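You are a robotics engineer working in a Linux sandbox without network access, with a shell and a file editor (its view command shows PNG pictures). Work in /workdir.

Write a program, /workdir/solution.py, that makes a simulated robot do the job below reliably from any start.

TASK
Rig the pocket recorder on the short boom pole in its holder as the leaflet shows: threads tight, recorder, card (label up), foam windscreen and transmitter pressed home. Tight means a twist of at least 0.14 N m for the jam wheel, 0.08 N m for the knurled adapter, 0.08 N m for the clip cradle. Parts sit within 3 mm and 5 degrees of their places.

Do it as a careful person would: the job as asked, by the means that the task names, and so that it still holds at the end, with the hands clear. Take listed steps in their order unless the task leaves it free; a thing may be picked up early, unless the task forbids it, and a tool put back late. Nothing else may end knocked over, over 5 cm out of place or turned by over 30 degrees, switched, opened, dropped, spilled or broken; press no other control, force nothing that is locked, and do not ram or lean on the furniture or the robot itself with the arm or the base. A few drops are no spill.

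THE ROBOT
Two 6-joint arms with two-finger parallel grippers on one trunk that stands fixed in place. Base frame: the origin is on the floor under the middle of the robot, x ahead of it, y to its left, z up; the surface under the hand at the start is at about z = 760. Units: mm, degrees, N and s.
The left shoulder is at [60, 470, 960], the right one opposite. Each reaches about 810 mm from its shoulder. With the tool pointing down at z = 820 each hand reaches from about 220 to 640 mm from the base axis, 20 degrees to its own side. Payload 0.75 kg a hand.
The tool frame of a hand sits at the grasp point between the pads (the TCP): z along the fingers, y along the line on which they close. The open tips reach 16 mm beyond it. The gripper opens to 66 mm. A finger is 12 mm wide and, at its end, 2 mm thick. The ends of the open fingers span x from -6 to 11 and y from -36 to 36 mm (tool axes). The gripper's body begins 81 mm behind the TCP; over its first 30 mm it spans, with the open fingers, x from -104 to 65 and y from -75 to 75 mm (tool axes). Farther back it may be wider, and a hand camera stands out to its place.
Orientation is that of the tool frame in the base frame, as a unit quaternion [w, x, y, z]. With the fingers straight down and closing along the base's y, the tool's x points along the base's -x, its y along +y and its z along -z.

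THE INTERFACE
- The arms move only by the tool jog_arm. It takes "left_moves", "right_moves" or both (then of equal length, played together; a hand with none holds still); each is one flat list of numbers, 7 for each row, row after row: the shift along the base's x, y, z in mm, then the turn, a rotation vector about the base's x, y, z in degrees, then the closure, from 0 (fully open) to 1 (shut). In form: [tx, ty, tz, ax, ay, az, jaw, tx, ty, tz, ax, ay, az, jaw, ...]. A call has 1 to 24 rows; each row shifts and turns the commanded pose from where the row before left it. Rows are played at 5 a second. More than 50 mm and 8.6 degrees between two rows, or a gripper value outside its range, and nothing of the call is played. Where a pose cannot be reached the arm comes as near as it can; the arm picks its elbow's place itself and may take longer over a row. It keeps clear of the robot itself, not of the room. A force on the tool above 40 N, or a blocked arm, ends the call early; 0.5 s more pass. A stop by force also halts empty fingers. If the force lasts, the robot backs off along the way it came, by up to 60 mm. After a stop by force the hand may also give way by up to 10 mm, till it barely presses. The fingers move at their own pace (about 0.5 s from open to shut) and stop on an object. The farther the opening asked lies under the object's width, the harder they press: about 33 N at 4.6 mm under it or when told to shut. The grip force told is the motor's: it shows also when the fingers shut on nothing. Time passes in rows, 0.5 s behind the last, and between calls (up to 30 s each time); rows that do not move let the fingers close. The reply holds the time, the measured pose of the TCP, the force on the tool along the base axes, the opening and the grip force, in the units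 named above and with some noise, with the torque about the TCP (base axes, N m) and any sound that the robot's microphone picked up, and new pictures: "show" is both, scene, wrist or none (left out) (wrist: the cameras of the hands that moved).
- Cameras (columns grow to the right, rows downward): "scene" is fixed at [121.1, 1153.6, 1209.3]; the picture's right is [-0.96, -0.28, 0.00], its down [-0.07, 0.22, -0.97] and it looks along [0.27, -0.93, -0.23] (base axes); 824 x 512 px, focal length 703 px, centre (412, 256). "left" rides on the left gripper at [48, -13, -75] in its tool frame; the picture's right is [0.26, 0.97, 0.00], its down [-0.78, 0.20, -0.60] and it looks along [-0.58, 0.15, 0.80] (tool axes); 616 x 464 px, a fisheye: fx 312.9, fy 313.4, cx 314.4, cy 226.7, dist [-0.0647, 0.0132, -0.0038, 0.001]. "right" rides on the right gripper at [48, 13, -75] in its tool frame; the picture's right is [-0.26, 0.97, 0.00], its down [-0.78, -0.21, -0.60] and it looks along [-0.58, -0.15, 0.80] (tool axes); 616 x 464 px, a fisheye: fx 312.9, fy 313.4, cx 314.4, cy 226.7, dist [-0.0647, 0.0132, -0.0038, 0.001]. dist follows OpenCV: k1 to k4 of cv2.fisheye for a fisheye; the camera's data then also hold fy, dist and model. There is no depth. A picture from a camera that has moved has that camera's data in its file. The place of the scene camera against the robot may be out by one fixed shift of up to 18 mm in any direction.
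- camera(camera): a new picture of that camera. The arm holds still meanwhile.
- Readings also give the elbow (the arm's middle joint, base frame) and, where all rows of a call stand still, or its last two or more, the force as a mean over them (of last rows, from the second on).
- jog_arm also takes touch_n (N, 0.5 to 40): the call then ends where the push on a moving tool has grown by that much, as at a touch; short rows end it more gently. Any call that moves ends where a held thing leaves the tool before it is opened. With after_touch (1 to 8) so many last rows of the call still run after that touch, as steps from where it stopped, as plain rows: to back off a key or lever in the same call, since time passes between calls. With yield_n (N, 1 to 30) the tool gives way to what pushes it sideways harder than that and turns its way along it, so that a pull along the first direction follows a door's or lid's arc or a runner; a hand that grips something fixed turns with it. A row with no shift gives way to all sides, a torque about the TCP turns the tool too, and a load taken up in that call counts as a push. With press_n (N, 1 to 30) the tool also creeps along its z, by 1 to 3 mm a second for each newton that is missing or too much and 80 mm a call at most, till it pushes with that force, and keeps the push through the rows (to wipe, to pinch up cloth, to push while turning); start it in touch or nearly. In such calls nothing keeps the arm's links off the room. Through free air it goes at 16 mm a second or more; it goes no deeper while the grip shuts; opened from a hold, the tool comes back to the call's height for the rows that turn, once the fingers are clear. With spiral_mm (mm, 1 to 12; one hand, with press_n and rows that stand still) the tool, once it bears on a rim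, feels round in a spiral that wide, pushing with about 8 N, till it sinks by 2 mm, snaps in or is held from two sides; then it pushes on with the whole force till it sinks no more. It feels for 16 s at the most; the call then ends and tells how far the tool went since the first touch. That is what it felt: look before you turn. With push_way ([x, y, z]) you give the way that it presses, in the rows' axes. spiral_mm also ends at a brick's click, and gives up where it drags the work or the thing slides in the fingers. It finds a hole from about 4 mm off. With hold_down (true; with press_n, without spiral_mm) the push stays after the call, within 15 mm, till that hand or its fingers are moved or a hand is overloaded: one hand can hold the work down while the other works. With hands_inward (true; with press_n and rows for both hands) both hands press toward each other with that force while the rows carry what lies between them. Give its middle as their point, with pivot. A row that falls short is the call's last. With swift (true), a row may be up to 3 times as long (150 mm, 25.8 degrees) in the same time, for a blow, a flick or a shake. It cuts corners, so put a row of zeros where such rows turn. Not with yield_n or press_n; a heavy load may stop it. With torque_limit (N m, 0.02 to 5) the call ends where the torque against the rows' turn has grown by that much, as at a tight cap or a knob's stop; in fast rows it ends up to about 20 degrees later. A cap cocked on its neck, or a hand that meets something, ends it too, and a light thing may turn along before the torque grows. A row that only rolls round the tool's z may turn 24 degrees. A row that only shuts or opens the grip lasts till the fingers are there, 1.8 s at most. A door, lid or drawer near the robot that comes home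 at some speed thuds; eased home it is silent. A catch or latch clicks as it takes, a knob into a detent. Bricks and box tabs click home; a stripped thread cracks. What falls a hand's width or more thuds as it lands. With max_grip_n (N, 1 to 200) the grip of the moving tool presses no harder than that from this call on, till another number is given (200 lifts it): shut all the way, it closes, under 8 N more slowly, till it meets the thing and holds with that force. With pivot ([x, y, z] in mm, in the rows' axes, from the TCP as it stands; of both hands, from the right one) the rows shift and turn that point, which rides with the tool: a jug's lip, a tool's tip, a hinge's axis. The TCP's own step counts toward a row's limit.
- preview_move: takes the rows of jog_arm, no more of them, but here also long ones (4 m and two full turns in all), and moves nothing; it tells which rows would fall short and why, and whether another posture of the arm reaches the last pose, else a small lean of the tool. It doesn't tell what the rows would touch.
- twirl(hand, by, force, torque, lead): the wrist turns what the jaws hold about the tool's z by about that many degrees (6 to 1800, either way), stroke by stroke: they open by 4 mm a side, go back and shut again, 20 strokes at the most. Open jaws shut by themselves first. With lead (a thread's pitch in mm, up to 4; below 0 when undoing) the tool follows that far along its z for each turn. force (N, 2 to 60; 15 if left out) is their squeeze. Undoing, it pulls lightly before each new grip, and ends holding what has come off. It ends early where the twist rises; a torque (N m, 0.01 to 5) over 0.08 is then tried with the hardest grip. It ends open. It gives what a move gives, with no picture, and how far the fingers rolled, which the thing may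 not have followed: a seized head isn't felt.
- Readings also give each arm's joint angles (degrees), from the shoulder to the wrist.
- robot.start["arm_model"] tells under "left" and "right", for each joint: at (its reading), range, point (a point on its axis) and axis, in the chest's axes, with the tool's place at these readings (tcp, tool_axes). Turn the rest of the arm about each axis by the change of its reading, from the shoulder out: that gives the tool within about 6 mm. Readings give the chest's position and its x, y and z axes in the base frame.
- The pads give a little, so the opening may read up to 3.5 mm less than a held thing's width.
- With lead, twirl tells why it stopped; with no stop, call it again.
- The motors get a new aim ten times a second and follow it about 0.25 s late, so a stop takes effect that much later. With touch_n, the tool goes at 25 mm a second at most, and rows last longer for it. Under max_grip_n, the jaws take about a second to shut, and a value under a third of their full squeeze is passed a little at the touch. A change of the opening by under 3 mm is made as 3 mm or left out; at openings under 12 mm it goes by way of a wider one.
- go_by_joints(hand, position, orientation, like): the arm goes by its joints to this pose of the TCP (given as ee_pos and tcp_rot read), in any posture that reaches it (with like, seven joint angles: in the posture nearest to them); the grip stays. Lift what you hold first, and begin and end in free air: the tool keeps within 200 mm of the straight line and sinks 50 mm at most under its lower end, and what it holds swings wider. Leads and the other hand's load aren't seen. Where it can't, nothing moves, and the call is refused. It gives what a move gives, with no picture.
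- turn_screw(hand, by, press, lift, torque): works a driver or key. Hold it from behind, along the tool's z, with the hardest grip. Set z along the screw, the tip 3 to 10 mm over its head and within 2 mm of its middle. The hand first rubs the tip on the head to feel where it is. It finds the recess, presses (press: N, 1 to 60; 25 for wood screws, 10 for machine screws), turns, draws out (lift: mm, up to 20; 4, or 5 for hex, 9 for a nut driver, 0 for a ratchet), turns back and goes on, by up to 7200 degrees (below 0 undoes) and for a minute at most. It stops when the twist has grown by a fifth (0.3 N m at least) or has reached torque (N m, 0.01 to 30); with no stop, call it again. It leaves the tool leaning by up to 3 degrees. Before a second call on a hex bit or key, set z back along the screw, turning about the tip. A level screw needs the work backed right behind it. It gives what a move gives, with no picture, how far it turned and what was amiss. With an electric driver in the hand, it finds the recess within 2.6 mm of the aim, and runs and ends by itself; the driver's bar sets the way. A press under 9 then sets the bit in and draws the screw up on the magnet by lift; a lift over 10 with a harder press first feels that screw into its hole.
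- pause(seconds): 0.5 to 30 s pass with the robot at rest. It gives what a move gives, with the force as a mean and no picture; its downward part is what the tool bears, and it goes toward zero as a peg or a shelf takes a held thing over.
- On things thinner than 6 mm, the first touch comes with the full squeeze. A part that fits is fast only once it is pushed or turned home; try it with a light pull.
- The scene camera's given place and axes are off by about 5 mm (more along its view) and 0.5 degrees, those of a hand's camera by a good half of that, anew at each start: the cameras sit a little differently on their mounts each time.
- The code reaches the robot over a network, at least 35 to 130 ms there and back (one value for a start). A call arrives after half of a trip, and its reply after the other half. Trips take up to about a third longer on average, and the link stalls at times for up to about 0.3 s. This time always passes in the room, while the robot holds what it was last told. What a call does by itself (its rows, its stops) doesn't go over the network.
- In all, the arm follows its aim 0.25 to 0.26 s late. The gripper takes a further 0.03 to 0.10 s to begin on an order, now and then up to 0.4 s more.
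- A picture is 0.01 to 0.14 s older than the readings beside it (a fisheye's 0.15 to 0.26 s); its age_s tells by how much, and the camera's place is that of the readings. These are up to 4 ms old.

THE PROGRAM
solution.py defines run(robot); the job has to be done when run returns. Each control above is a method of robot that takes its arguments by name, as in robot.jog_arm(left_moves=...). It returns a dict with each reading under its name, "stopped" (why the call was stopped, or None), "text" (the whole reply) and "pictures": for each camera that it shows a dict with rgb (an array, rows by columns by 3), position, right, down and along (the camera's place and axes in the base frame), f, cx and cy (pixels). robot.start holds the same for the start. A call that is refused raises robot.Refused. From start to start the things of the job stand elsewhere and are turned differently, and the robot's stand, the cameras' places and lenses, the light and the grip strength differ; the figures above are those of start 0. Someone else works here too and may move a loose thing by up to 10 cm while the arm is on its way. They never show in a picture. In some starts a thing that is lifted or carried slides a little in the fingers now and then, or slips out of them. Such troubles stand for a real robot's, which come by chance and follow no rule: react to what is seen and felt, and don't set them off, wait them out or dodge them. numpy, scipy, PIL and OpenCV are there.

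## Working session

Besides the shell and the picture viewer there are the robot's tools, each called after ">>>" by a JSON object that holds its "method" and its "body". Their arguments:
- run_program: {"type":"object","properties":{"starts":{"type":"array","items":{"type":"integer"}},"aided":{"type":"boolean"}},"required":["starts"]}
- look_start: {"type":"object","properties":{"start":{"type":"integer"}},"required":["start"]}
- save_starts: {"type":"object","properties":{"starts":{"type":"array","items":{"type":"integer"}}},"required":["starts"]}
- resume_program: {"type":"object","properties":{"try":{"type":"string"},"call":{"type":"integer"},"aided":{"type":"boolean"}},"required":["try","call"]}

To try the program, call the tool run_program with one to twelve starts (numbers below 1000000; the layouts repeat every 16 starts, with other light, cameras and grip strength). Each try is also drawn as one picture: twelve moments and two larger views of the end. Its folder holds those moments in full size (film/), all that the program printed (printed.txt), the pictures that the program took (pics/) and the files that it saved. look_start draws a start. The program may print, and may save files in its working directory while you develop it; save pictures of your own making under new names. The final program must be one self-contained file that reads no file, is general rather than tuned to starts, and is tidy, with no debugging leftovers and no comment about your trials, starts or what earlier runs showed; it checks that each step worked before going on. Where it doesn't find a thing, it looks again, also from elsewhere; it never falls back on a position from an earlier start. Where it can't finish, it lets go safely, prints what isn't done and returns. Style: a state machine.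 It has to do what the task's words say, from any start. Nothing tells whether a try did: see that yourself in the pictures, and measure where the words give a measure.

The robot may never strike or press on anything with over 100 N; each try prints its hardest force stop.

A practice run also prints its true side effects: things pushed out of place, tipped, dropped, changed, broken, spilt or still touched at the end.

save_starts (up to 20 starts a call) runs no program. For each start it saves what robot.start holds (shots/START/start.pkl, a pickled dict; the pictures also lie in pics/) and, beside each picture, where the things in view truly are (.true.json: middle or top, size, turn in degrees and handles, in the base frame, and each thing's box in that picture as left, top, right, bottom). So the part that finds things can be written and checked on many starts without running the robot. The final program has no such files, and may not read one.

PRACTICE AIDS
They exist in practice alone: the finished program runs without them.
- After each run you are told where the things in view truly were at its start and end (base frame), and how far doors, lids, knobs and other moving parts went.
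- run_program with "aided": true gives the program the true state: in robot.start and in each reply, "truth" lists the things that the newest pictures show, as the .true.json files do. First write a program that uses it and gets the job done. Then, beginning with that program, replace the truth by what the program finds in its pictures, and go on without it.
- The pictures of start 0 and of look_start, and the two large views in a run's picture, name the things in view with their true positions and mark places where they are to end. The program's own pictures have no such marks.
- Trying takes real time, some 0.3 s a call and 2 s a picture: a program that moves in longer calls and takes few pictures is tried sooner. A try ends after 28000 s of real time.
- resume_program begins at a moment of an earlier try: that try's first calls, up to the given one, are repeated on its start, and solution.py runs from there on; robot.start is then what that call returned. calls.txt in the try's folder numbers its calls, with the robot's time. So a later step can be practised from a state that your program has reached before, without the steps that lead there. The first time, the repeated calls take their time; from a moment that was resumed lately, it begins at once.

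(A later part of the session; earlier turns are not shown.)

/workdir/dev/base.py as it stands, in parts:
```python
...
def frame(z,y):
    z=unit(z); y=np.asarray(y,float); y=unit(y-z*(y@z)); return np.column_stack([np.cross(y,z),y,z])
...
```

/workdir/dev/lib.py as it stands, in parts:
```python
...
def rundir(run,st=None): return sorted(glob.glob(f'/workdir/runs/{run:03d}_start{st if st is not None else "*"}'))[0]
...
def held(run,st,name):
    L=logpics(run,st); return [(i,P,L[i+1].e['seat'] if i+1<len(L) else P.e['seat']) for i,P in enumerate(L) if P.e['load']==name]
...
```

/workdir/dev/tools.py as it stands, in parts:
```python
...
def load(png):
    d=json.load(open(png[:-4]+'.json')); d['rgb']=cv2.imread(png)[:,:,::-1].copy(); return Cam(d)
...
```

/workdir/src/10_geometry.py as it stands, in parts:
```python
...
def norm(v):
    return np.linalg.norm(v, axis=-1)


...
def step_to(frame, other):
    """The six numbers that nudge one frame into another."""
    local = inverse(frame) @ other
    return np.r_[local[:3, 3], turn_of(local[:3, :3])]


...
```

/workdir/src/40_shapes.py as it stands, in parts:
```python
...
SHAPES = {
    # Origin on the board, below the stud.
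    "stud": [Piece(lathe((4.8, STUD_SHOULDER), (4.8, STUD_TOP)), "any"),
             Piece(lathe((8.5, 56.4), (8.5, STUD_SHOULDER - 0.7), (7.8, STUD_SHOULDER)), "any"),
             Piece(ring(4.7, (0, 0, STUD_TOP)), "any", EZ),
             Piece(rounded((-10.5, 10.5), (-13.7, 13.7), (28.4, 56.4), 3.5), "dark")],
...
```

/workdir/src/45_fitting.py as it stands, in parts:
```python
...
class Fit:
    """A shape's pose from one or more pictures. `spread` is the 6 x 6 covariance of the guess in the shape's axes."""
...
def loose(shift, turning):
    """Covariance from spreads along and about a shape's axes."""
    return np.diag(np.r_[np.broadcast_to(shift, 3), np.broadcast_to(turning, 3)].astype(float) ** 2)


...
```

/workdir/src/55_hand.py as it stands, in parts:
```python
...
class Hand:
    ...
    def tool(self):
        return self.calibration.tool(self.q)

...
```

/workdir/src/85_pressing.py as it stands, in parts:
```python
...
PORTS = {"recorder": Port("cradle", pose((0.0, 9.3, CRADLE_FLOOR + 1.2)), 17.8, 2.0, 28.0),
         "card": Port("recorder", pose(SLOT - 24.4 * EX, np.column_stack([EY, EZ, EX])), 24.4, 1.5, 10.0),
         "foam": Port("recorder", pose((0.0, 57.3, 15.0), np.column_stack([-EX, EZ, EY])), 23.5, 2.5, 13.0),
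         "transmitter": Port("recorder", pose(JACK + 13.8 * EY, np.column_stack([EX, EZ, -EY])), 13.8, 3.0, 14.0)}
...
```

```bash
cd /workdir; cat src/85* src/90*; cat dev/rec.py dev/x.py; cat dev/lib.py dev/s.sh dev/n.sh dev/ed.py
```

```text
# ----------------------------------------------------------------------------------------------------------------------
# The push fits
# ----------------------------------------------------------------------------------------------------------------------
class Port:
    """Where a part sits on its host, how far it goes in along its -z, the push that starts it and the hardest push."""

    def __init__(self, host, home, depth, touch, force):
        self.host, self.home, self.depth, self.touch, self.force = host, home, depth, touch, force


PORTS = {"recorder": Port("cradle", pose((0.0, 9.3, CRADLE_FLOOR + 1.2)), 17.8, 2.0, 28.0),
         "card": Port("recorder", pose(SLOT - 24.4 * EX, np.column_stack([EY, EZ, EX])), 24.4, 1.5, 10.0),
         "foam": Port("recorder", pose((0.0, 57.3, 15.0), np.column_stack([-EX, EZ, EY])), 23.5, 2.5, 13.0),
         "transmitter": Port("recorder", pose(JACK + 13.8 * EY, np.column_stack([EX, EZ, -EY])), 13.8, 3.0, 14.0)}
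# What is tried each time that a part stands at the rim of its port: a share of the starting push, and circles to rub in.
FEELING = ((0.0, ()), (0.3, ()), (1.0, ()), (1.0, (1.2,)), (1.0, (1.2, 2.4)), (1.4, (1.2,)), (1.4, ()))


class Rigger(Screwer):
    def home(self, name):
        return self.parts[PORTS[name].host] @ PORTS[name].home

    def aimed(self, hand, out, offset=(0.0, 0.0)):
        """The tool frame that holds the load so far out of its home."""
        return self.home(hand.load) @ pose((*offset, out)) @ inverse(hand.seat)

    def standing(self, name, frame):
        """How far a part stands out of its home, and how far beside the way there."""
        place = (inverse(self.home(name)) @ frame)[:3, 3]
        return place[2], norm(place[:2])

    def sight(self, hand, carried=False):
        """Look at the load and at its port in one picture."""
        picture, name = self.inspect(hand, carried), hand.load
        if name in PORT_MARKS:
            seen = picture.tool @ inverse(hand.tool)
            fit = Fit([picture], PORT_MARKS[name], seen @ self.parts["recorder"], loose(1.0, 0.05), (7, 5, 3, 2, 2),
                      [(SHAPES[name], picture.tool @ hand.seat)])
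            note('sight', step_to(seen @ self.parts["recorder"], fit.frame), round(fit.quality, 2), round(fit.seen, 2))
            if fit.quality > 0.3 and fit.seen > 0.4:
                self.parts["recorder"] = inverse(seen) @ fit.frame

    def feel_in(self, hand, offset):
        """Move the load on toward its port, and feel round for the mouth where it meets the rim. True once it is in."""
        name, port, point, way = hand.load, PORTS[hand.load], hand.seat[:3, 3], -self.home(hand.load)[:3, 2]
        stands, out = 0, self.standing(name, hand.part)[0]
        while stands < len(FEELING):
            share, circles = FEELING[stands]
            force = share * port.touch * (out < port.depth + 3.0)
            if port.depth - 2.0 < out < port.depth + (2.5 if stands else 1.0):
                hand.plunge(self.aimed(hand, out - 1.0, offset), point, way, circles, force)
            else:
                hand.push(self.aimed(hand, 0.0, offset), point, way, force, np.clip(abs(out - port.depth), 2.0, 3.5))
            rel(self, hand, 'enter %g %g' % (force, len(circles)))
            before, (out, beside) = out, self.standing(name, hand.part)
            stands += before - out < 0.6
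            if out < port.depth - 4.0:
                self.inspect(hand)
                out, beside = self.standing(name, hand.part)
                if out < port.depth - 3.0:
                    return beside < 4.0
                stands += 1
        return False

    def enter(self, hand):
        """Bring the load into the mouth of its port."""
        depth, way = PORTS[hand.load].depth, -self.home(hand.load)[:3, 2]
        self.travel(hand, hand.calibration.joints(self.aimed(hand, depth + 22.0)))
        self.sight(hand, carried=True)
        for attempt in range(4):
            offset = self.random.normal(0.0, 0.4 * attempt, 2)
            hand.slide(self.aimed(hand, depth + 12.0), 4.0)
            self.sight(hand)
            hand.settle(self.aimed(hand, depth + 7.0), hand.seat[:3, 3], way, across=0.6, tries=4)
            self.sight(hand)
            hand.settle(self.aimed(hand, depth + 4.0, offset), hand.seat[:3, 3], way, across=0.4, tries=4)
            rel(self, hand, 'near')
            if self.feel_in(hand, offset):
                return
            hand.relax()
            hand.slide(shifted(hand.tool, (self.standing(hand.load, hand.part)[0] - depth - 12.0) * way), 4.0, free=False)
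        raise Trouble("the %s did not go into its place" % hand.load)

    def press(self, hand):
        """Push the load on, harder where it stands, till it snaps, leaves its way or stands the hardest push."""
        name, port, way = hand.load, PORTS[hand.load], -self.home(hand.load)[:3, 2]
        force, snaps, (out, beside) = 0.5 * port.touch, hand.snaps, self.standing(name, hand.part)
        while force <= port.force and out > -4.0 and beside < 4.5:
            hand.push(self.aimed(hand, 0.0), hand.seat[:3, 3], way, force, np.clip(out, 1.0, 3.0))
            rel(self, hand, 'press %g' % force)
            if hand.snaps > snaps:
                return True
            before, (out, beside) = out, self.standing(name, hand.part)
            force += port.force / 10.0 * (before - out < 0.7)
        return False

    def measure_recorder(self):
        """Look at the recorder in its cradle, and take the cradle's turn from it."""
        frame, pictures = self.parts["recorder"], []
        for _ in range(2):
            pictures = self.views(apply(frame, middle_of("recorder")), 160.0, 2, pictures, elevation=50.0,
                                  without=("cradle", *PORTS))
            covers = [(SHAPES[name], frame @ PORTS[name].home) for name in self.fitted - {"recorder"}]
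            fit = self.fit_near(pictures, SHAPES["recorder"], frame, loose((2.0, 2.0, 3.0), (1.5, 1.5, 4.0)), covers)
            note('recorder', step_to(self.home("recorder"), fit.frame), round(yaw_of(fit.frame), 1), round(fit.quality, 2))
            if fit.quality > 0.25:
                for name in self.fitted - {"recorder"}:
                    self.parts[name] = fit.frame @ inverse(frame) @ self.parts[name]
                self.parts["recorder"] = fit.frame
                self.parts["cradle"] = self.on_stud(THREADS["cradle"].home, yaw_of(fit.frame))
                return pictures
        raise Lost("the recorder was not seen in the cradle")

    def measure_fit(self, name):
        """Look at a part in its port, and tell how far it stands out of its home."""
        pictures = self.measure_recorder()
        if name == "recorder":
            return self.standing(name, self.parts[name])[0]
        frame, pictures = self.home(name) @ pose(max(0.0, self.standing(name, self.parts[name])[0]) * EZ), []
        for _ in range(2):
            pictures = self.views(apply(frame, 28.0 * EZ if name == "card" else middle_of(name)), 150.0, 2, pictures,
                                  elevation=50.0, without=("cradle", "recorder", name))
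            fit = max((Fit(pictures, SHAPES[name], frame @ pose(out * EZ), loose((1.5, 1.5, 3.0), 1.5),
                           (14, 10, 7, 5, 3, 2, 2), [(SHAPES["recorder"], self.parts["recorder"])])
                       for out in (0.0, -5.0, 5.0, 10.0)), key=lambda fit: fit.quality)
            note('fit', name, step_to(self.home(name), fit.frame), round(fit.quality, 2))
            if fit.quality > 0.25:
                self.parts[name] = fit.frame
                return self.standing(name, fit.frame)[0]
        raise Lost("the %s was not seen in its place" % name)

    def insert(self, name):
        """Fetch a part and start it in its port."""
        port = PORTS[name]
        self.fitted.discard(name)
        way = [self.home(name) @ pose(out * EZ) for out in (port.depth + 22.0, port.depth, 0.0)]
        self.enter(self.fetch(name, np.array([way]), (port.host, "cradle"))[0])

    def press_home(self, name):
        """Press a started part home, taking hold of it anew if need be, and see that it is there."""
        hand, grip = self.holds[name]
        again = not hand.load
        if again:
            self.measure_fit(name)
            self.take(hand, name, grip)
        snapped = self.press(hand)
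        self.release(hand)
        self.fitted.add(name)
        out = self.measure_fit(name)
        if out > (2.5 if snapped else 1.2 if again else -np.inf):
            raise Trouble("the %s is not home" % name)

    def snug(self):
        """A push on the recorder may have undone the cradle a little: if so, turn it tight again."""
        if self.cradle_to_turn() > 2.0:
            self.crank(("cradle", *self.fitted))
            self.measure_recorder()
            if self.cradle_to_turn() > 4.0:
                raise Trouble("the cradle is not at its stop")
# ----------------------------------------------------------------------------------------------------------------------
# The state machine
# ----------------------------------------------------------------------------------------------------------------------
# State: (action, its arguments, the next state, the state to go back to if the part is not where it was put).
STATES = {
    "find the parts": (Rigger.take_stock, (), "start the wheel", None),
    "start the wheel": (Rigger.start_thread, ("wheel",), "tighten the wheel", None),
    "tighten the wheel": (Rigger.run_down, ("wheel",), "start the adapter", "start the wheel"),
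    "start the adapter": (Rigger.start_thread, ("adapter",), "tighten the adapter", None),
    "tighten the adapter": (Rigger.run_down, ("adapter",), "start the cradle", "start the adapter"),
    "start the cradle": (Rigger.start_thread, ("cradle",), "tighten the cradle", None),
    "tighten the cradle": (Rigger.tighten_cradle, (), "set in the recorder", "start the cradle"),
    "set in the recorder": (Rigger.insert, ("recorder",), "press the recorder home", None),
    "press the recorder home": (Rigger.press_home, ("recorder",), "set in the card", "set in the recorder"),
    "set in the card": (Rigger.insert, ("card",), "press the card home", None),
    "press the card home": (Rigger.press_home, ("card",), "keep the cradle tight", "set in the card"),
    "keep the cradle tight": (Rigger.snug, (), "set on the foam", None),
    "set on the foam": (Rigger.insert, ("foam",), "press the foam home", None),
    "press the foam home": (Rigger.press_home, ("foam",), "set in the transmitter", "set on the foam"),
    "set in the transmitter": (Rigger.insert, ("transmitter",), "press the transmitter home", None),
    "press the transmitter home": (Rigger.press_home, ("transmitter",), "leave the cradle tight", "set in the transmitter"),
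    "leave the cradle tight": (Rigger.snug, (), None, None),
}
TRIES = 6


def work(rigger, state):
    """Go through the states; a state that fails is tried again. Gives the state that could not be done, if any."""
    failures = dict.fromkeys(STATES, 0)
    while state:
        action, arguments, following, earlier = STATES[state]
        enter_state(rigger, state)
        try:
            action(rigger, *arguments)
            state = following
        except Trouble as trouble:
            print("%s: %s" % (state, trouble))
            note('TROUBLE', CALLS[0], state, trouble)
            failures[state] += 1
            rigger.let_go(keep=failures[state] % 2 == 1 and failures[state] < TRIES and not isinstance(trouble, Slid))
            if failures[state] == TRIES:
                return state
            if isinstance(trouble, Lost) and earlier:
                state = earlier
    return None


def run(robot):
    rigger = Rigger(robot)
    stuck = work(rigger, "find the parts")
    rigger.clear_hands()
    print("Not done: " + ", ".join(list(STATES)[list(STATES).index(stuck):]) if stuck else "The recorder is rigged.")
import pickle, time, traceback
LOG = []
_out = open('notes.txt', 'w')
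np.set_printoptions(linewidth=200, suppress=True, precision=1)


def note(*a):
    print(*a, file=_out, flush=True)


_look = Hand.look


def _logged_look(self, cells=0):
    guess = self.tool @ self.calibration.mount
    p = _look(self, cells)
    LOG.append(dict(side=self.side, rgb=p.rgb, lens=dict(f=p.focal[0], fy=p.focal[1], cx=p.centre[0], cy=p.centre[1], dist=p.dist),
                    frame=p.frame, tool=p.tool, located=p.located, gap=self.gap, gain=self.gain, q=self.q, load=self.load, seat=self.seat,
                    call=CALLS[0], time=self.time, truth=self.robot.last.get('truth')))
    note('look', len(LOG) - 1, 'call', CALLS[0], self.side, p.located, small_steps(guess, p.frame))
    return p


Hand.look = _logged_look
CALLS = [0]


class Counted:
    def __init__(self, robot):
        self.robot, self.start, self.Refused = robot, robot.start, robot.Refused

    def __getattr__(self, name):
        def call(**k):
            CALLS[0] += 1
            r = getattr(self.robot, name)(**k)
            self.__dict__['last'] = r
            t = [l for l in r['text'].split('\n') if not (l.startswith(('time', 'left_', 'right_', 'chest', 'stops so')) or 'joints allow' in l)]
            if name != 'camera' and (t or r.get('stopped')):
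                note('   call', CALLS[0], name, r.get('stopped'), t)
            return r
        return call


def off_truth(B, name, frame):
    """fitted middle minus true centre, fitted and true tilt"""
    for t in LOG[-1].get('truth') or []:
        if t['name'] == NAMES[name]:
            pts = apply(frame, solid_points(name))
            return 'TRUTH %s tilt %d/%d' % (apply(frame, middle_of(name)) + TRUE_BOARD(ROBOT[0]) - t['centre'], tilt_of(frame), t['tilt'])
    return ''


def dump():
    for e in LOG:
        if not isinstance(e['rgb'], bytes):
            e['rgb'] = cv2.imencode('.png', e['rgb'])[1].tobytes()
    pickle.dump(LOG, open('log.pkl', 'wb'))
    pickle.dump(READS, open('reads.pkl', 'wb'))


_run = run


def experiment(robot):
    ROBOT.append(robot)
    if 'STATE' in globals():
        B = restore(robot, STATE)
        B.__class__ = Rigger
        print('stuck', work(B, B.extra['state']))
        for side in list(B.out): B.park(B.hands[side])
    else:
        _run(robot)


ROBOT, TW = [], []


def enter_state(B, state):
    B.extra = dict(state=state)
    if CALLS[0] and 'truth' in ROBOT[0].start:
        r = ROBOT[0].camera(camera=list(B.out)[0])
        for t in r.get('truth', []):
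            if t['name'] in [NAMES[k] for k in NAMES if k in PREVIOUS[0] or (k == 'adapter' and 'tighten the cradle' == PREVIOUS[0]) or (k == 'cradle' and 'press' in PREVIOUS[0])]: note('   TRUE', t['name'], t['centre'], t['yaw'], t['tilt'])
    PREVIOUS[0] = state
    checkpoint(B, state + ' t=%d' % max(h.time for h in B.hands.values()))


PREVIOUS = ['']


def run(robot):
    try:
        experiment(Counted(robot))
    except Exception:
        note(traceback.format_exc())
        print(traceback.format_exc()[-600:])
    dump()


def state_of(B):
    return dict(board=B.board, parts=B.parts, fixtures=B.fixtures, out=B.out, to_turn=B.to_turn, fitted=B.fitted, slides=B.slides, stop_yaw=B.stop_yaw, holds={k: (h.side, g) for k, (h, g) in B.holds.items()}, extra=getattr(B, 'extra', {}),
                hands={s: {k: v for k, v in h.__dict__.items() if k not in ('robot', 'reply', 'calibration', 'kinematics')}
                       | dict(cal={k: v for k, v in h.calibration.__dict__.items() if k != 'kinematics'}, kin=h.kinematics.__dict__)
                       for s, h in B.hands.items()})


def checkpoint(B, tag=''):
    pickle.dump(state_of(B), open('state_%d.pkl' % CALLS[0], 'wb'))
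    note('CHECKPOINT', CALLS[0], tag)


def restore(robot, text):
    import base64, zlib
    s = pickle.loads(zlib.decompress(base64.b64decode(text)))
    B = Bench.__new__(Bench)
    B.board, B.parts, B.fixtures, B.out, B.extra = s['board'], s['parts'], s['fixtures'], s['out'], s['extra']
    B.random, B.hands, B.pictures = np.random.default_rng(1), {}, []
    for side, d in s['hands'].items():
        h = B.hands[side] = Hand.__new__(Hand)
        h.kinematics = Kinematics.__new__(Kinematics)
        h.kinematics.__dict__.update(d.pop('kin'))
        h.calibration = Calibration.__new__(Calibration)
        h.calibration.__dict__.update(d.pop('cal'), kinematics=h.kinematics)
        h.__dict__.update(d, robot=robot)
    CALLS[0] = RESUMED_AT
    B.to_turn = s.get('to_turn', {'wheel': 1380.0})
    B.fitted, B.slides, B.stop_yaw = s.get('fitted', set()), s['slides'], s['stop_yaw']
    B.holds = {k: (B.hands[side], g) for k, (side, g) in s.get('holds', {}).items()}
    return B


def true_of(robot, B, name):
    for t in robot.camera(camera='scene').get('truth', []):
        if name in t['name']:
            return np.array(t['centre']) - TRUE_BOARD(robot), t['yaw'], t['tilt']


def TRUE_BOARD(robot, keep=[]):
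    if not keep:
        for t in robot.start['truth']:
            if t['name'] == 'work board':
                keep.append(np.array([t['centre'][0], t['centre'][1], 771.0]))
    return keep[0]


READS = []
_send = Hand.send


def _logged_send(self, *a, **k):
    r = _send(self, *a, **k)
    READS.append(dict(side=self.side, call=CALLS[0], q=self.q, aim=self.aim, force=self.force, moment=self.moment, gap=self.gap))
    return r


Hand.send = _logged_send
def tr(robot, name, cam='right'):
    r = robot.camera(camera=cam)
    for t in r['truth']:
        if t['name'] in [NAMES.get(n, n) for n in name.split()]:
            note('   TRUE', t['name'], t['centre'], t['yaw'], t['tilt'])


NAMES = {'wheel': 'jam wheel', 'adapter': 'knurled adapter', 'cradle': 'clip cradle', 'recorder': 'pocket recorder', 'card': 'recorder card',
         'foam': 'foam windscreen', 'transmitter': 'plug-in transmitter', 'pole': 'short boom pole'}


def sh(h, tag):
    note(tag, 'c', CALLS[0], 'part', (h.tool @ h.seat)[:3, 3], 'tilt %.1f' % tilt_of(h.tool @ h.seat), 'yaw %.1f' % yaw_of(h.tool @ h.seat), 'F', h.force, 'spin %.2f' % (h.moment @ h.tool[:3, 2]), 'Mz %.2f' % h.moment[2], 'gap', h.gap)


def rel(B, h, tag):
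    note(tag, CALLS[0], step_to(B.home(h.load), h.part), 'F', h.force, h.gap)
import glob,pickle,json,os,sys,time
for _f in sorted(glob.glob('/workdir/src/*.py')): exec(compile(open(_f).read(),_f,'exec'))
from tools import sheet,save,zoom,truth,start
np.set_printoptions(linewidth=200,suppress=True,precision=2)
def told(d): return pose(d['position'],Rotation.from_matrix(np.column_stack([d['right'],d['down'],d['along']])).as_matrix())
def oldlog(run): return pickle.load(open(glob.glob(f'/workdir/runs/{run}*/log.pkl')[0],'rb'))
def pics(name='loc004'):
    out=[]
    for e in pickle.load(open(f'/workdir/dev/{name}.pkl','rb')):
        P=Picture(e['data']); P.frame=e['frame']; P.e=e; out.append(P)
    return out
def plane(P,frame,u0,u1,v0,v1,res,gamma=1.0,tick=10):
    """picture resampled on the xy plane of frame"""
    us=np.arange(u0,u1,res); vs=np.arange(v1,v0,-res); U,V=np.meshgrid(us,vs)
    px=P.pixels(apply(frame,np.stack([U,V,0*U],-1).reshape(-1,3))).reshape(U.shape+(2,)).astype(np.float32)
    im=cv2.remap(P.rgb,px[...,0],px[...,1],cv2.INTER_CUBIC); im=(255*(im/255.)**gamma).astype(np.uint8)
    for u in range(int(math.ceil(u0/tick))*tick,int(u1),tick):
        x=int((u-u0)/res); cv2.line(im,(x,0),(x,8),(255,255,0),1); cv2.putText(im,str(u),(x-10,20),0,0.38,(255,255,0),1,cv2.LINE_AA)
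        for v in range(int(math.ceil(v0/tick))*tick,int(v1),tick): im[max(0,int((v1-v)/res)-1):int((v1-v)/res)+1,max(0,x-1):x+1]=(255,0,255)
    for v in range(int(math.ceil(v0/tick))*tick,int(v1),tick):
        y=int((v1-v)/res); cv2.line(im,(0,y),(8,y),(255,255,0),1); cv2.putText(im,str(v),(10,y+4),0,0.38,(255,255,0),1,cv2.LINE_AA)
    return im
def draw(P,items,z=3,size=None,gamma=0.8,reach=2,covers=()):
    """zoomed overlay of [(pieces,frame)]"""
    Es=[Edges(P,p,f,reach,covers) for p,f in items]; Es=[e for e in Es if e.count]
    px=np.vstack([e.pixels for e in Es]) if Es else np.array([[0,0],[616,464]]); c=(px.min(0)+px.max(0))/2
    size=size or 400; z=min(6,size/(np.ptp(px,axis=0).max()+24)); o=c-size/2/z
    M=np.array([[1/z,0,o[0]],[0,1/z,o[1]]]); im=cv2.warpAffine(P.rgb,M,(size,size),flags=cv2.INTER_CUBIC|cv2.WARP_INVERSE_MAP)
    im=(255*(im/255.)**gamma).astype(np.uint8)
    for e in Es:
        for p,s,of in zip(e.pixels,e.strength,e.offset):
            u=((p-o)*z*4).round().astype(int); cv2.circle(im,tuple(map(int,u)),4,(0,255,255) if s>.25 and abs(of)<1 else (255,0,255),-1,cv2.LINE_AA,2)
    return im
def balance(P):
    g=is_green(P.soft); P.soft=P.soft*(np.array([140,180,148])/np.median(P.soft[g],axis=0)).astype(np.float32)
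def rundir(run,st=None): return sorted(glob.glob(f'/workdir/runs/{run:03d}_start{st if st is not None else "*"}'))[0]
def logpics(run,st=None):
    out=[]
    for e in pickle.load(open(rundir(run,st)+'/log.pkl','rb')):
        P=Picture(dict(rgb=cv2.imdecode(np.frombuffer(e['rgb'],np.uint8),1),**e['lens'])); P.e=e
        P.frame,P.tool,P.located=e['frame'],e['tool'],e['located']; P.soft=P.soft*e['gain']
        P.fingers=P.hidden=paint(P,finger_pieces(e['gap']),P.tool,3); out.append(P)
    return out
NAMES={'wheel':'jam wheel','adapter':'knurled adapter','cradle':'clip cradle','recorder':'pocket recorder','card':'recorder card','foam':'foam windscreen','transmitter':'plug-in transmitter'}
def true_places(st):
    T=truth(st%16); b=np.array(T['work board']['centre'],float); b[2]=771
    return {k:(np.array(T[v]['centre'])-b,T[v]['yaw'],T[v]['tilt']) for k,v in NAMES.items()}
def note(*a): print(*a)
class FakeRobot:
    def __init__(s,st): s.start=start(st)
def true_frames(st):
    T=true_places(st); out={}
    out['holder']=flat(75.3,.2,0,0); out['stud']=flat(75.3,.2,0,0)
    def put(n,up,yaw_dir,axis):
        F=resting(n,up,T[n][0][:2],0.0); d=F[:3,axis]; out[n]=squared_up(n,resting(n,up,T[n][0][:2],yaw_dir-math.degrees(math.atan2(d[1],d[0]))))
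    put('wheel',EZ,0,0); put('adapter',EY,T['adapter'][1]-90,2); put('cradle',TAIL_DOWN if T['cradle'][2]>10 else EZ,T['cradle'][1]+90,1)
    put('recorder',EZ,T['recorder'][1]+90,1); put('card',EZ,180,1); put('foam',EY,0,2); put('transmitter',EY,180,2)
    return out
def fake(st,cls=None):
    B=(cls or Handler)(FakeRobot(st)); T=truth(st); b=np.array(T['work board']['centre'],float); b[2]=771; B.board=b
    for h in B.hands.values(): h.calibration.terms[:3]=b
    B.parts=true_frames(st); B.fixtures=boxes_at(np.eye(4),[((-112,-100),(266,298),(0,16)),((-83,-67),(-300,-260),(0,14))])
    return B
def held(run,st,name):
    L=logpics(run,st); return [(i,P,L[i+1].e['seat'] if i+1<len(L) else P.e['seat']) for i,P in enumerate(L) if P.e['load']==name]
def show(ims,cols=4,labels=None): sheet(ims,cols,'/workdir/pics/a.png',labels)
#!/bin/bash
# summary of a run: states with call numbers, troubles, stops
for d in /workdir/runs/${1}_*; do echo "== $(basename $d) $(grep -c CHECKPOINT $d/notes.txt) states; last: $(grep CHECKPOINT $d/notes.txt | tail -1 | cut -c12-)"; grep -e TROUBLE -e '^   call' -e Error $d/notes.txt | grep -v "None \['heard: snap'\]" | sed 's/(the readings.*//; s/; the commanded.*//' | cut -c1-${2:-150} | head -${3:-12}; done
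#!/bin/bash
grep -v -e '^look.*True' -e tight/ $(ls -d /workdir/runs/${1:-}* | tail -1)/notes.txt | sed 's/np.float64//g;s/None//;s/  */ /g;s/ spin.*gap/ gap/' | cut -c1-${2:-150}
def sub(f,a,b):
    f='/workdir/src/'+f if '/' not in f else f
    import glob
    f=glob.glob(f+'*')[0]
    s=open(f).read(); assert s.count(a)>=1,(f,a); open(f,'w').write(s.replace(a,b))
```

```bash
cd /workdir/dev; for s in 0 3 8 13; do echo == $s; ./n.sh 036_start$s 130 | sed -n '/set in the transmitter/,$p' | grep -e '^near' -e '^enter' -e '^press' -e '^sight' -e TROUBLE -e '^plan' -e '^fit' | head -42; done
```

```text
== 0
plan transmitter right grip [ 0. -1. -0.] [ 0. -0. 1.] relay (array([ -20.5, -344.5, 8.1]), -32, 90)
plan transmitter right grip [ 0. -0.7 0.7] [ 0. -0.7 -0.7] direct 
TROUBLE 892 set in the transmitter the transmitter has slid in the fingers
plan transmitter right grip [ 0. -0.7 0.7] [ 0. -0.7 -0.7] direct 
sight [ 0. 0. 0. 0. 0. -0.] 0.0 0.0
sight [ 0. 0. 0. -0. -0. -0.] 0.0 0.0
sight [ 0. 0. 0. 0. -0. -0.] 0.0 0.0
near 940 [-0.3 -0.1 20.3 2.9 -0.3 -0.6] F [4.9 4.3 2.1] 18.8
enter 0 0 941 [-0.3 2.7 17.3 -0. -0. -0.2] F [7.3 7.3 2.3] 18.8
enter 0 0 942 [-0.4 2.5 13.7 0. -0.1 0. ] F [8.2 7.5 2.2] 18.8
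enter 0 0 943 [-0.3 2. 12.9 0.6 0.2 -0.3] F [3.5 6.4 0.4] 18.8
enter 0 0 944 [-0. 2. 12.9 0.9 -0. -0.3] F [1.9 5.6 0.1] 18.8
enter 0.9 0 945 [ 0.6 1.9 12.9 1.6 0. -0.4] F [3.6 7.4 0.6] 18.8
enter 3 0 946 [ 0.7 2. 12.9 2. -0.3 -0.4] F [4.4 8.8 0. ] 18.8
enter 3 1 947 [-0.6 3.2 12.8 2.5 -0.6 -0.8] F [6.5 9.8 1.7] 18.8
enter 3 2 948 [-0.7 4.4 11. 3.4 -0.6 -1. ] F [0.1 3.8 2.6] 18.8
enter 3 2 949 [-0.6 4.6 9.5 -0.4 -0.3 -0.3] F [ 8.1 10.6 2.3] 18.8
sight [ 0. 0. 0. -0. 0. 0.] 0.0 0.0
sight [ 0. 0. 0. 0. -0. -0.] 0.0 0.0
near 966 [-0.5 0.6 15.4 1.8 0.7 0.5] F [9.5 5.2 4.1] 18.8
enter 0 0 967 [ 2.2 2.7 14.2 0. 0.5 0. ] F [10.4 6.5 3.8] 18.8
enter 0 0 968 [ 2.1 1.9 13.6 1. 0.1 -0.4] F [5.3 2.8 5.7] 18.8
enter 0.9 0 969 [ 2.3 0.9 13.1 1.8 -0. -0.7] F [-0.4 -0.2 3.1] 18.8
enter 3 0 970 [ 1.6 0.6 12.6 2. -0.6 -0.5] F [4.2 3. 5.2] 18.8
enter 3 1 971 [ 1.5 0.4 12.7 2.2 -0.8 -0.8] F [4.9 4.3 4.4] 18.8
enter 3 2 972 [ 1.8 0.5 12.6 2.4 -1.1 -1.1] F [6.2 4. 2.9] 18.8
enter 4.2 1 973 [ 1.6 0.3 12.5 2.7 -1.4 -1.3] F [3.1 5.1 2.8] 18.8
enter 4.2 0 974 [ 1.5 -0.1 12.5 2.8 -1.6 -1.2] F [2.9 4.9 3.8] 18.8
sight [ 0. 0. 0. -0. -0. -0.] 0.0 0.0
sight [ 0. 0. 0. -0. -0. 0.] 0.0 0.0
near 989 [-0.9 0. 20.2 2.5 -0.6 -0.5] F [3. 6.5 5.2] 18.8
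enter 0 0 990 [-2.3 3. 16.3 -0.3 -0.4 -0.3] F [6.8 9.5 6. ] 18.8
enter 0 0 991 [-2.9 2.8 13.2 -0.2 -0.4 -0.3] F [5.8 9.3 5.7] 18.8
enter 0 0 992 [-2.5 2.3 12.3 0.6 -0.2 -0.6] F [1.5 9.1 2.7] 18.8
enter 0 0 993 [-2.4 2.4 12.3 1.1 -0. -0.9] F [1. 8.8 0.8] 18.8
enter 0.9 0 994 [-2.6 2.3 12.2 1.6 -0. -1. ] F [ 3.8 10.1 1.8] 18.8
enter 3 0 995 [-2.5 2.2 12.1 2.2 -0.2 -0.9] F [-1.6 9.8 -0.2] 18.8
enter 3 1 996 [-2.2 0. 11.8 3.1 -0.8 -0.7] F [ 4. 12. 0.7] 18.8
enter 3 2 997 [-3. -0.3 11.8 3. -1. -0.4] F [0.8 8.9 2.7] 18.8
enter 4.2 1 998 [-2.5 2.6 11.4 -0.2 -0.3 -0.2] F [ 9.3 16.6 4.1] 18.8
enter 4.2 0 999 [-2.6 3. 10.9 -0.5 -0.4 -0.5] F [14.4 18.9 4.2] 18.8
sight [ 0. 0. 0. -0. 0. -0.] 0.0 0.0
== 3
plan transmitter right grip [ 0. -0.9 0.5] [0. 0.5 0.9] direct 
sight [ 0. 0.4 0.2 -0. 0. 0. ] 0.67 1.0
sight [ 0. -0.1 -0.1 0. 0. 0. ] 0.62 1.0
sight [-0.1 0.1 0. 0. -0. -0. ] 0.71 1.0
near 834 [ 0.8 -0.8 17.4 0.7 1.2 2.5] F [-0.1 -0.8 -1.5] 18.8
enter 0 0 835 [ 0.6 1.5 13.4 -0.1 -0. -0.1] F [8.2 5. 0.2] 18.8
enter 0 0 836 [ 0.2 1.4 13.1 0.2 -0. -0.5] F [8.7 5.8 0.6] 18.8
enter 0.9 0 837 [ 0. 1.7 12.9 0.3 -0. -0.5] F [6.7 6.1 0.4] 18.8
enter 3 0 838 [-0.4 2.1 11. 0.8 -0.2 -0.7] F [7.3 7.7 0.5] 18.8
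enter 3 0 839 [-0.1 2.2 7. -0.3 -0.2 0. ] F [ 9.4 9.1 -1.1] 18.8
press 1.5 843 [-0.1 2.6 6. -0.8 -0.2 -0.5] F [-2. 0.6 -2.1] 18.8
press 2.9 844 [-0.4 2.4 5.7 -0.7 -0.2 -0.5] F [-0.8 4.3 -1.1] 18.8
press 4.3 845 [-0.2 2.6 5.1 -0.7 -0.2 -0.3] F [ 0.6 7.5 -0.3] 18.8
press 5.7 846 [-0.3 2.4 5. -0.8 -0.1 -0.3] F [3. 9.1 4.1] 18.8
press 7.1 847 [-0.4 2.4 4.7 -0.9 -0.3 -0.2] F [3.1 9.6 2.2] 18.8
press 8.5 848 [-0.5 2.3 4.6 -0.9 -0.3 -0.2] F [ 6.7 13.2 4.6] 18.8
press 9.9 849 [-0.4 2.3 3.7 -1. -0.3 0. ] F [ 4.2 13.5 1.9] 18.8
press 9.9 850 [-0.1 2.6 0.6 -0.8 -0.4 0.1] F [ 9.1 17.2 -0.2] 18.8
fit transmitter [-0. 1.2 1.9 0.5 -0.7 0.4] 0.79
== 8
plan transmitter left grip [ 0. -0.9 -0.4] [-0. 0.4 -0.9] direct 
sight [ 0.9 -0.2 0. 0. 0. 0. ] 0.82 1.0
sight [0.3 0. 0. 0. 0. 0. ] 0.86 1.0
sight [ 0. -0. -0. 0. 0. 0.] 0.94 1.0
near 1042 [-1.1 0.6 18.5 -0.5 0.9 -1.6] F [1.7 0.1 0. ] 18.7
enter 0 0 1043 [ 0. 0.4 13.9 0. -0.1 -0.2] F [-7.7 3.2 -0.6] 18.7
enter 0 0 1044 [-1. -0.3 15.1 -0.4 0.1 -0.3] F [ 0.4 -0.3 -0.2] 18.7
enter 0.9 0 1045 [ 0.2 0.3 13. 0. 0.2 -0.1] F [-0.6 0.3 -1.2] 18.7
enter 0.9 0 1046 [ 0.5 -0.2 13.7 -0.4 -0.1 -0.3] F [-2.2 1.4 -0.6] 18.7
enter 3 0 1047 [-0. -0.3 13.3 -0.4 -0.1 -0.5] F [-1. 4.5 1. ] 18.7
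enter 3 1 1048 [-0.1 0.3 12.7 -0.5 -0.2 -0.6] F [-1. 3.3 0.1] 18.7
enter 3 1 1049 [-0.1 1.2 10.8 -0.5 0. -0.7] F [ 0.5 2.5 -0.4] 18.7
enter 3 1 1050 [-0.3 1.2 6.7 0.1 -0.2 -0. ] F [-8. 5.8 -0.9] 18.7
press 1.5 1054 [-0.6 1.4 6. -0.2 -0.1 0. ] F [-8.4 9.1 3.6] 18.7
press 2.9 1055 [-0.3 1.3 5.3 -0.3 0. 0.2] F [-7.5 9.4 2.9] 18.7
press 4.3 1056 [-0.4 1.2 4.7 -0.3 0.1 0. ] F [-4.3 9.8 4.9] 18.7
press 5.7 1057 [-0.2 1.3 4.2 -0.3 0. 0. ] F [-5.6 10.9 4.3] 18.7
press 7.1 1058 [-0.3 1.3 3.8 -0.3 -0. -0.1] F [-5.9 12.2 4. ] 18.7
press 8.5 1059 [-0.3 1.3 2.9 -0.2 -0.1 -0.1] F [-9. 15.2 2.4] 18.7
press 8.5 1060 [-0.3 1.2 2.7 -0.4 0.1 -0.1] F [-7.4 15.7 4. ] 18.7
press 9.9 1061 [-0.2 1.3 -1.4 -0.2 -0.4 -0.7] F [-2.6 12.7 2.7] 18.7
fit transmitter [-0.6 0.5 -0.2 0.5 -0.7 -0.2] 0.73
== 13
plan transmitter right grip [ 0. -1. 0.2] [ 0. -0.2 -1. ] direct 
sight [ 0. 0. 0. 0. -0. 0.] 0.0 0.0
sight [ 0. 0. 0. 0. 0. -0.] 0.0 0.0
sight [ 0. 0. 0. 0. -0. 0.] 0.0 0.0
near 881 [ 0.2 -0.5 18.3 1.5 0.1 -0.1] F [-2.1 -2.9 -0.6] 18.9
enter 0 0 882 [ 0. -6.1 14.2 0.6 0.1 0.6] F [7.5 8.6 0.9] 18.9
enter 0 0 883 [ 1.1 -2.6 13.7 0.9 -0.1 0.5] F [-4.2 -3. -4.3] 18.9
enter 0.9 0 884 [ 0.3 -2.3 13.6 0.9 -0. 0.4] F [-4.2 -1.3 -3.5] 18.9
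enter 3 0 885 [ 0.2 -0. 13.6 1. -0. 0.4] F [-6.3 -2.7 -3.8] 18.9
enter 3 1 886 [-0.7 -2.4 13.5 0.9 -0.1 0.2] F [-0.7 2.4 -2.1] 18.9
enter 3 2 887 [ 2.1 -4.7 13.5 0.8 -0.2 1. ] F [ 6. 11.4 2.3] 18.9
enter 4.2 1 888 [ 0.1 0. 13.3 0.9 -0.1 0.7] F [3.3 8.9 2.4] 18.9
enter 4.2 0 889 [ 0. -0.4 13.2 0.8 -0. 0.7] F [5. 9.3 1.7] 18.9
sight [ 0. 0. 0. 0. 0. -0.] 0.0 0.0
sight [ 0. 0. 0. 0. 0. -0.] 0.0 0.0
near 904 [ 0.5 0.1 19.9 1.3 0.1 0.5] F [-1.2 -0.8 -1.4] 18.9
enter 0 0 905 [ 1.2 -5.9 14.9 0.8 0.2 0.3] F [7.7 8.8 0.1] 18.9
enter 0 0 906 [ 1.5 -7. 13.8 0.6 0.3 0.3] F [ 6.9 7.1 -0.7] 18.9
enter 0 0 907 [-0.4 -1.2 13.7 0.9 0.2 -0.4] F [-4.7 -4.2 -2.4] 18.9
enter 0.9 0 908 [-0.5 -1.1 13.7 1. 0.2 -0.5] F [4.2 6. 1.7] 18.9
enter 3 0 909 [-0.5 -1.2 13.5 1.1 0.2 -0.6] F [-2. 2.7 -3.2] 18.9
enter 3 1 910 [ 1. -1.4 13.2 1.5 0. -0.4] F [ 0.7 3.5 -0.6] 18.9
enter 3 2 911 [ 1.5 -0.5 13.5 1.7 0.2 -0.6] F [3.4 8.4 2. ] 18.9
enter 4.2 1 912 [-0.4 -1.5 13.2 1.8 0.1 -1.3] F [ 1.7 6.4 -0.1] 18.9
enter 4.2 0 913 [-0.1 -1.1 13.1 2.1 0. -1.4] F [-4.6 0. -5.1] 18.9
sight [ 0. 0. 0. 0. 0. -0.] 0.0 0.0
sight [ 0. 0. 0. 0. -0. -0.] 0.0 0.0
near 928 [ 2.5 -2.4 17.9 3. -0. 1.5] F [-2.6 -2.5 -1.8] 18.9
enter 0 0 929 [ 2.4 -0.7 14.2 0.2 0.1 0.3] F [6.8 8.1 0. ] 18.9
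enter 0 0 930 [ 3. 0.2 13.2 0.5 0.2 0.4] F [-2.6 -1.2 -2.6] 18.9
enter 0 0 931 [ 3. 1.7 13.2 0.9 0.1 0. ] F [-4.3 -5.2 -2.8] 18.9
enter 0.9 0 932 [ 3. 1.1 13.3 0.9 0.2 -0.1] F [-0.9 2.3 -0.7] 18.9
enter 3 0 933 [ 2.7 -0.6 13.1 0.9 0.2 -0.2] F [2. 6. 0.2] 18.9
enter 3 1 934 [ 2. 2.4 12.8 1.2 0.2 -0.4] F [-2.3 1.4 -1.5] 18.9
enter 3 2 935 [ 1.1 3.6 10.9 1.2 -0.3 -0.6] F [6.9 9. 5.8] 18.9
enter 3 2 936 [ 0.9 4.1 8.9 -0.3 0.2 -0.1] F [ 7.4 10.7 2. ] 18.9
press 1.5 940 [ 1. 3.7 9. -0.2 0.1 0. ] F [-7.2 -3.6 -2.4] 18.9
press 2.9 941 [ 1. 3.3 8.8 -0.7 0.2 -0.5] F [ 5.3 11.6 4.7] 18.9
press 4.3 942 [0.9 3.5 5.8 0. 0.2 0.1] F [-7.8 -2.8 -1.6] 18.9
press 4.3 943 [ 1. 3.6 5.3 -0.3 0.1 0.1] F [ 6.8 11.2 2. ] 18.9
press 5.7 944 [ 0.9 3.7 4.3 -0.4 0.4 0. ] F [ 3.3 10.1 -0.3] 18.9
press 5.7 945 [ 0.9 3.6 4.1 -0.4 0.3 -0.1] F [ 5.4 12.9 4.1] 18.9
```

```bash
cd /workdir/dev; cat > t1.py <<'EOF'
from lib import *
for st in (0,3,8,13):
    d=rundir(36,st); S=sorted((int(f.split('_')[-1][:-4]),f) for f in glob.glob(d+'/state_*.pkl'))
    S=[(c,pickle.load(open(f,'rb'))) for c,f in S]
    c0,s0=[x for x in S if x[1]['extra']['state']=='set in the transmitter'][0]
    rec=s0['parts']['recorder']; print('start',st)
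    for i,P,seat in held(36,st,'transmitter'):
        part=P.tool@seat
        rel0=step_to(rec@PORTS['transmitter'].home,part)
        if norm(rel0[:3])>45: continue
        cov=[(SHAPES['transmitter'],part),(SHAPES['cradle'],s0['parts']['cradle']),(SHAPES['foam'],s0['parts']['foam'])]
        f=Fit([P],SHAPES['recorder'],rec,loose(2.0,0.4),(9,7,5,3,2,2),cov)
        g=Fit([P],SHAPES['transmitter'],part,loose(1.0,1.5),(5,3,2,2),[(SHAPES['recorder'],f.frame)])
        print(i,P.e['call'],P.located,'rel',rel0.round(1),'host',step_to(rec,f.frame)[:3].round(1),round(f.quality,2),round(f.seen,2),'rel2',step_to(f.frame@PORTS['transmitter'].home,g.frame).round(1),round(g.quality,2),round(g.seen,2))
EOF
python t1.py
```

```text
start 0
119 892 True rel [-0.4  0.2 40.6  3.3 -0.5  0.4] host [ 0.9  1.1 -0.4] 0.46 0.18 rel2 [-0.9  0.6 41.6  3.1 -0.6 -0.5] 0.5 0.46
125 927 True rel [-1.3  4.2 33.2  7.6  0.   0.4] host [ 0.8  1.3 -0.4] 0.49 0.17 rel2 [-1.5  4.7 34.7  7.8 -0.2 -0.8] 0.45 0.43
126 930 False rel [ 2.3  2.9 29.8 -0.4  0.2 -0.3] host [-0.1 -0.8 -0.8] 0.07 0.4 rel2 [ 2.7  3.3 29.2 -0.3  0.3 -0.3] 0.92 0.16
127 936 True rel [ 1.8  0.6 23.1  1.8 -0.  -0. ] host [ 1.4 -1.4 -0.8] 0.24 0.43 rel2 [ 0.1  1.2 21.7  1.8 -0.6 -0.6] 0.89 0.16
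128 951 False rel [-0.6  4.6  9.3 -0.4 -0.3 -0.3] host [-0.5  1.1 -0.6] 0.28 0.23 rel2 [-0.1  5.6 10.1 -0.8 -0.8 -1.2] 0.87 0.17
129 956 False rel [-8.8  2.8 19.7 -0.2 -0.8 -0.5] host [ 1.3 -0.5 -0.8] 0.24 0.26 rel2 [-9.7  3.9 19.1 -0.5 -0.5 -1. ] 0.89 0.16
130 962 False rel [-5.1  2.2 17.5  0.5 -0.1 -0.1] host [ 0.8 -0.5 -0.6] 0.24 0.26 rel2 [-5.7  2.8 17.   0.5 -0.1 -0.6] 0.89 0.16
131 979 True rel [ 5.   2.5 28.1 -0.1  0.4  0.6] host [-0.   0.5 -0.6] 0.17 0.39 rel2 [ 5.4  4.  28.2 -0.9  0.6  0.2] 0.89 0.16
132 985 True rel [ 5.2  0.4 24.9  2.   0.2  0.1] host [ 0.6  0.7 -0.3] 0.24 0.39 rel2 [ 4.7  1.5 25.3  1.4  0.  -0.5] 0.89 0.16
133 1004 False rel [-15.2   2.3  15.    0.3  -1.2  -0.4] host [0.7 2.6 0.6] 0.33 0.21 rel2 [-15.9   3.4  16.9  -1.3  -1.3  -0.8] 0.8 0.16
134 1010 False rel [-6.2  4.  15.7 -1.6  0.7  2. ] host [ 1.3  0.7 -0.7] 0.28 0.26 rel2 [-7.2  4.8 16.3 -1.9  1.   1.4] 0.9 0.16
140 1056 True rel [-3.9  4.5 34.6  1.   0.4 -0. ] host [ 0.6 -1.1 -0.9] 0.23 0.15 rel2 [-4.3  6.  33.1  0.7  0.8  0.3] 0.6 0.72
141 1059 True rel [ 2.  -4.9 26.9  0.5  0.2  0.3] host [0.7 0.1 0.2] 0.15 0.28 rel2 [ 1.2 -4.2 26.8 -0.3  0.3  0.5] 0.87 0.16
142 1065 True rel [ 0.7  1.6 21.6  2.9  0.5  0.1] host [ 1.1  2.5 -0.5] 0.5 0.26 rel2 [ 0.6  2.2 24.1  2.7  1.6  0. ] 0.76 0.26
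143 1081 True rel [ 0.1  0.2  8.9 -0.1 -0.1  0.1] host [ 1.2 -0.6 -0.7] 0.29 0.29 rel2 [-0.1  1.4  8.3 -0.6  0.7  0.1] 0.95 0.16
start 3
109 821 True rel [ 1.4 -1.2 36.  -0.   0.1  0.5] host [-0.2 -0.6  1. ] 0.74 0.3 rel2 [ 1.6 -2.2 35.5  0.7  0.4  2.7] 0.73 0.66
110 824 True rel [ 1.1 -0.2 25.6  1.7  0.2  0.6] host [-0.1  0.1  0.7] 0.76 0.3 rel2 [ 1.2 -0.8 25.6  1.8  0.4  0.7] 0.78 0.66
111 830 True rel [ 0.3 -1.7 21.1  1.8  0.9  1. ] host [0.1 0.5 0.4] 0.82 0.28 rel2 [ 0.5 -1.9 21.5  2.   1.1  3. ] 0.71 0.65
112 841 True rel [-0.4  2.3  6.  -1.6 -0.6  0.1] host [-0.3 -0.   0.7] 0.82 0.36 rel2 [-0.3  1.2  6.1 -1.5 -0.9 -0.2] 0.73 0.53
start 8
140 1029 True rel [-3.3  0.5 37.6 -1.   0.2 -0.3] host [ 1.2 -0.1 -0.1] 0.89 0.16 rel2 [-4.3  0.5 37.4 -1.3  0.1  2. ] 0.7 0.7
141 1032 True rel [ 0.1  1.5 26.1  0.6  0.1 -0.4] host [ 0.7 -0.6  0.7] 0.9 0.17 rel2 [-0.4  0.7 25.5  0.2 -0.   2.1] 0.7 0.69
142 1038 True rel [ 2.3 -0.3 22.9 -0.4  0.4 -0.6] host [ 0.8 -0.8  1.4] 0.95 0.17 rel2 [ 1.7 -1.9 22.1 -0.5  0.3  1.7] 0.69 0.69
143 1052 True rel [ 1.   1.4  6.6  0.  -0.3 -0.1] host [ 0.8 -0.5  0.9] 0.88 0.24 rel2 [ 0.6  0.2  6.2 -0.  -0.6  2.9] 0.75 0.58
start 13
114 868 True rel [ 2.6 -3.8 36.3 -3.8 -0.  -0.1] host [-0.2 -0.5  0.5] 0.83 0.1 rel2 [ 2.8 -4.4 35.8 -3.8 -0.2 -0.1] 0.59 0.73
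115 871 True rel [ 0.4  1.2 24.4 -0.3 -0.  -0.4] host [ 0.5 -0.2  2.1] 0.52 0.14 rel2 [-0.4 -1.1 24.4 -0.1 -0.2 -0.2] 0.57 0.73
116 877 True rel [-1.5  3.9 22.6  0.5  0.  -0.5] host [ 0.4 -0.3  2. ] 0.61 0.14 rel2 [-2.1  1.7 22.4  0.5 -0.1 -0.2] 0.61 0.72
117 894 True rel [ 0.8 -7.6 22.4  0.5 -0.2  0.6] host [ 0.3 -0.   1.7] 0.6 0.15 rel2 [ 0.4 -9.6 22.4  0.7 -0.3  0.7] 0.63 0.73
118 900 True rel [ 0.5 -0.1 22.4  0.6  0.   0.4] host [ 0.5 -0.   2. ] 0.6 0.14 rel2 [-0.2 -2.3 22.4  0.8 -0.1  0.6] 0.64 0.72
119 918 True rel [ 0.4 -5.6 24.1  1.4 -0.   0.6] host [ 0.4 -0.   2. ] 0.55 0.14 rel2 [-0.2 -7.7 24.1  1.7 -0.1  1.1] 0.62 0.72
120 924 True rel [ 0.9 -0.9 20.8  2.3 -0.1  1. ] host [0.6 0.1 1.8] 0.59 0.14 rel2 [ 0.2 -3.  21.   2.5 -0.1  1.6] 0.63 0.72
121 938 True rel [ 0.9  3.6  9.4 -0.9  0.3 -0.4] host [0.6 0.5 1.9] 0.66 0.2 rel2 [ 0.3  1.4  9.9 -0.8  0.4 -0.4] 0.71 0.6
```

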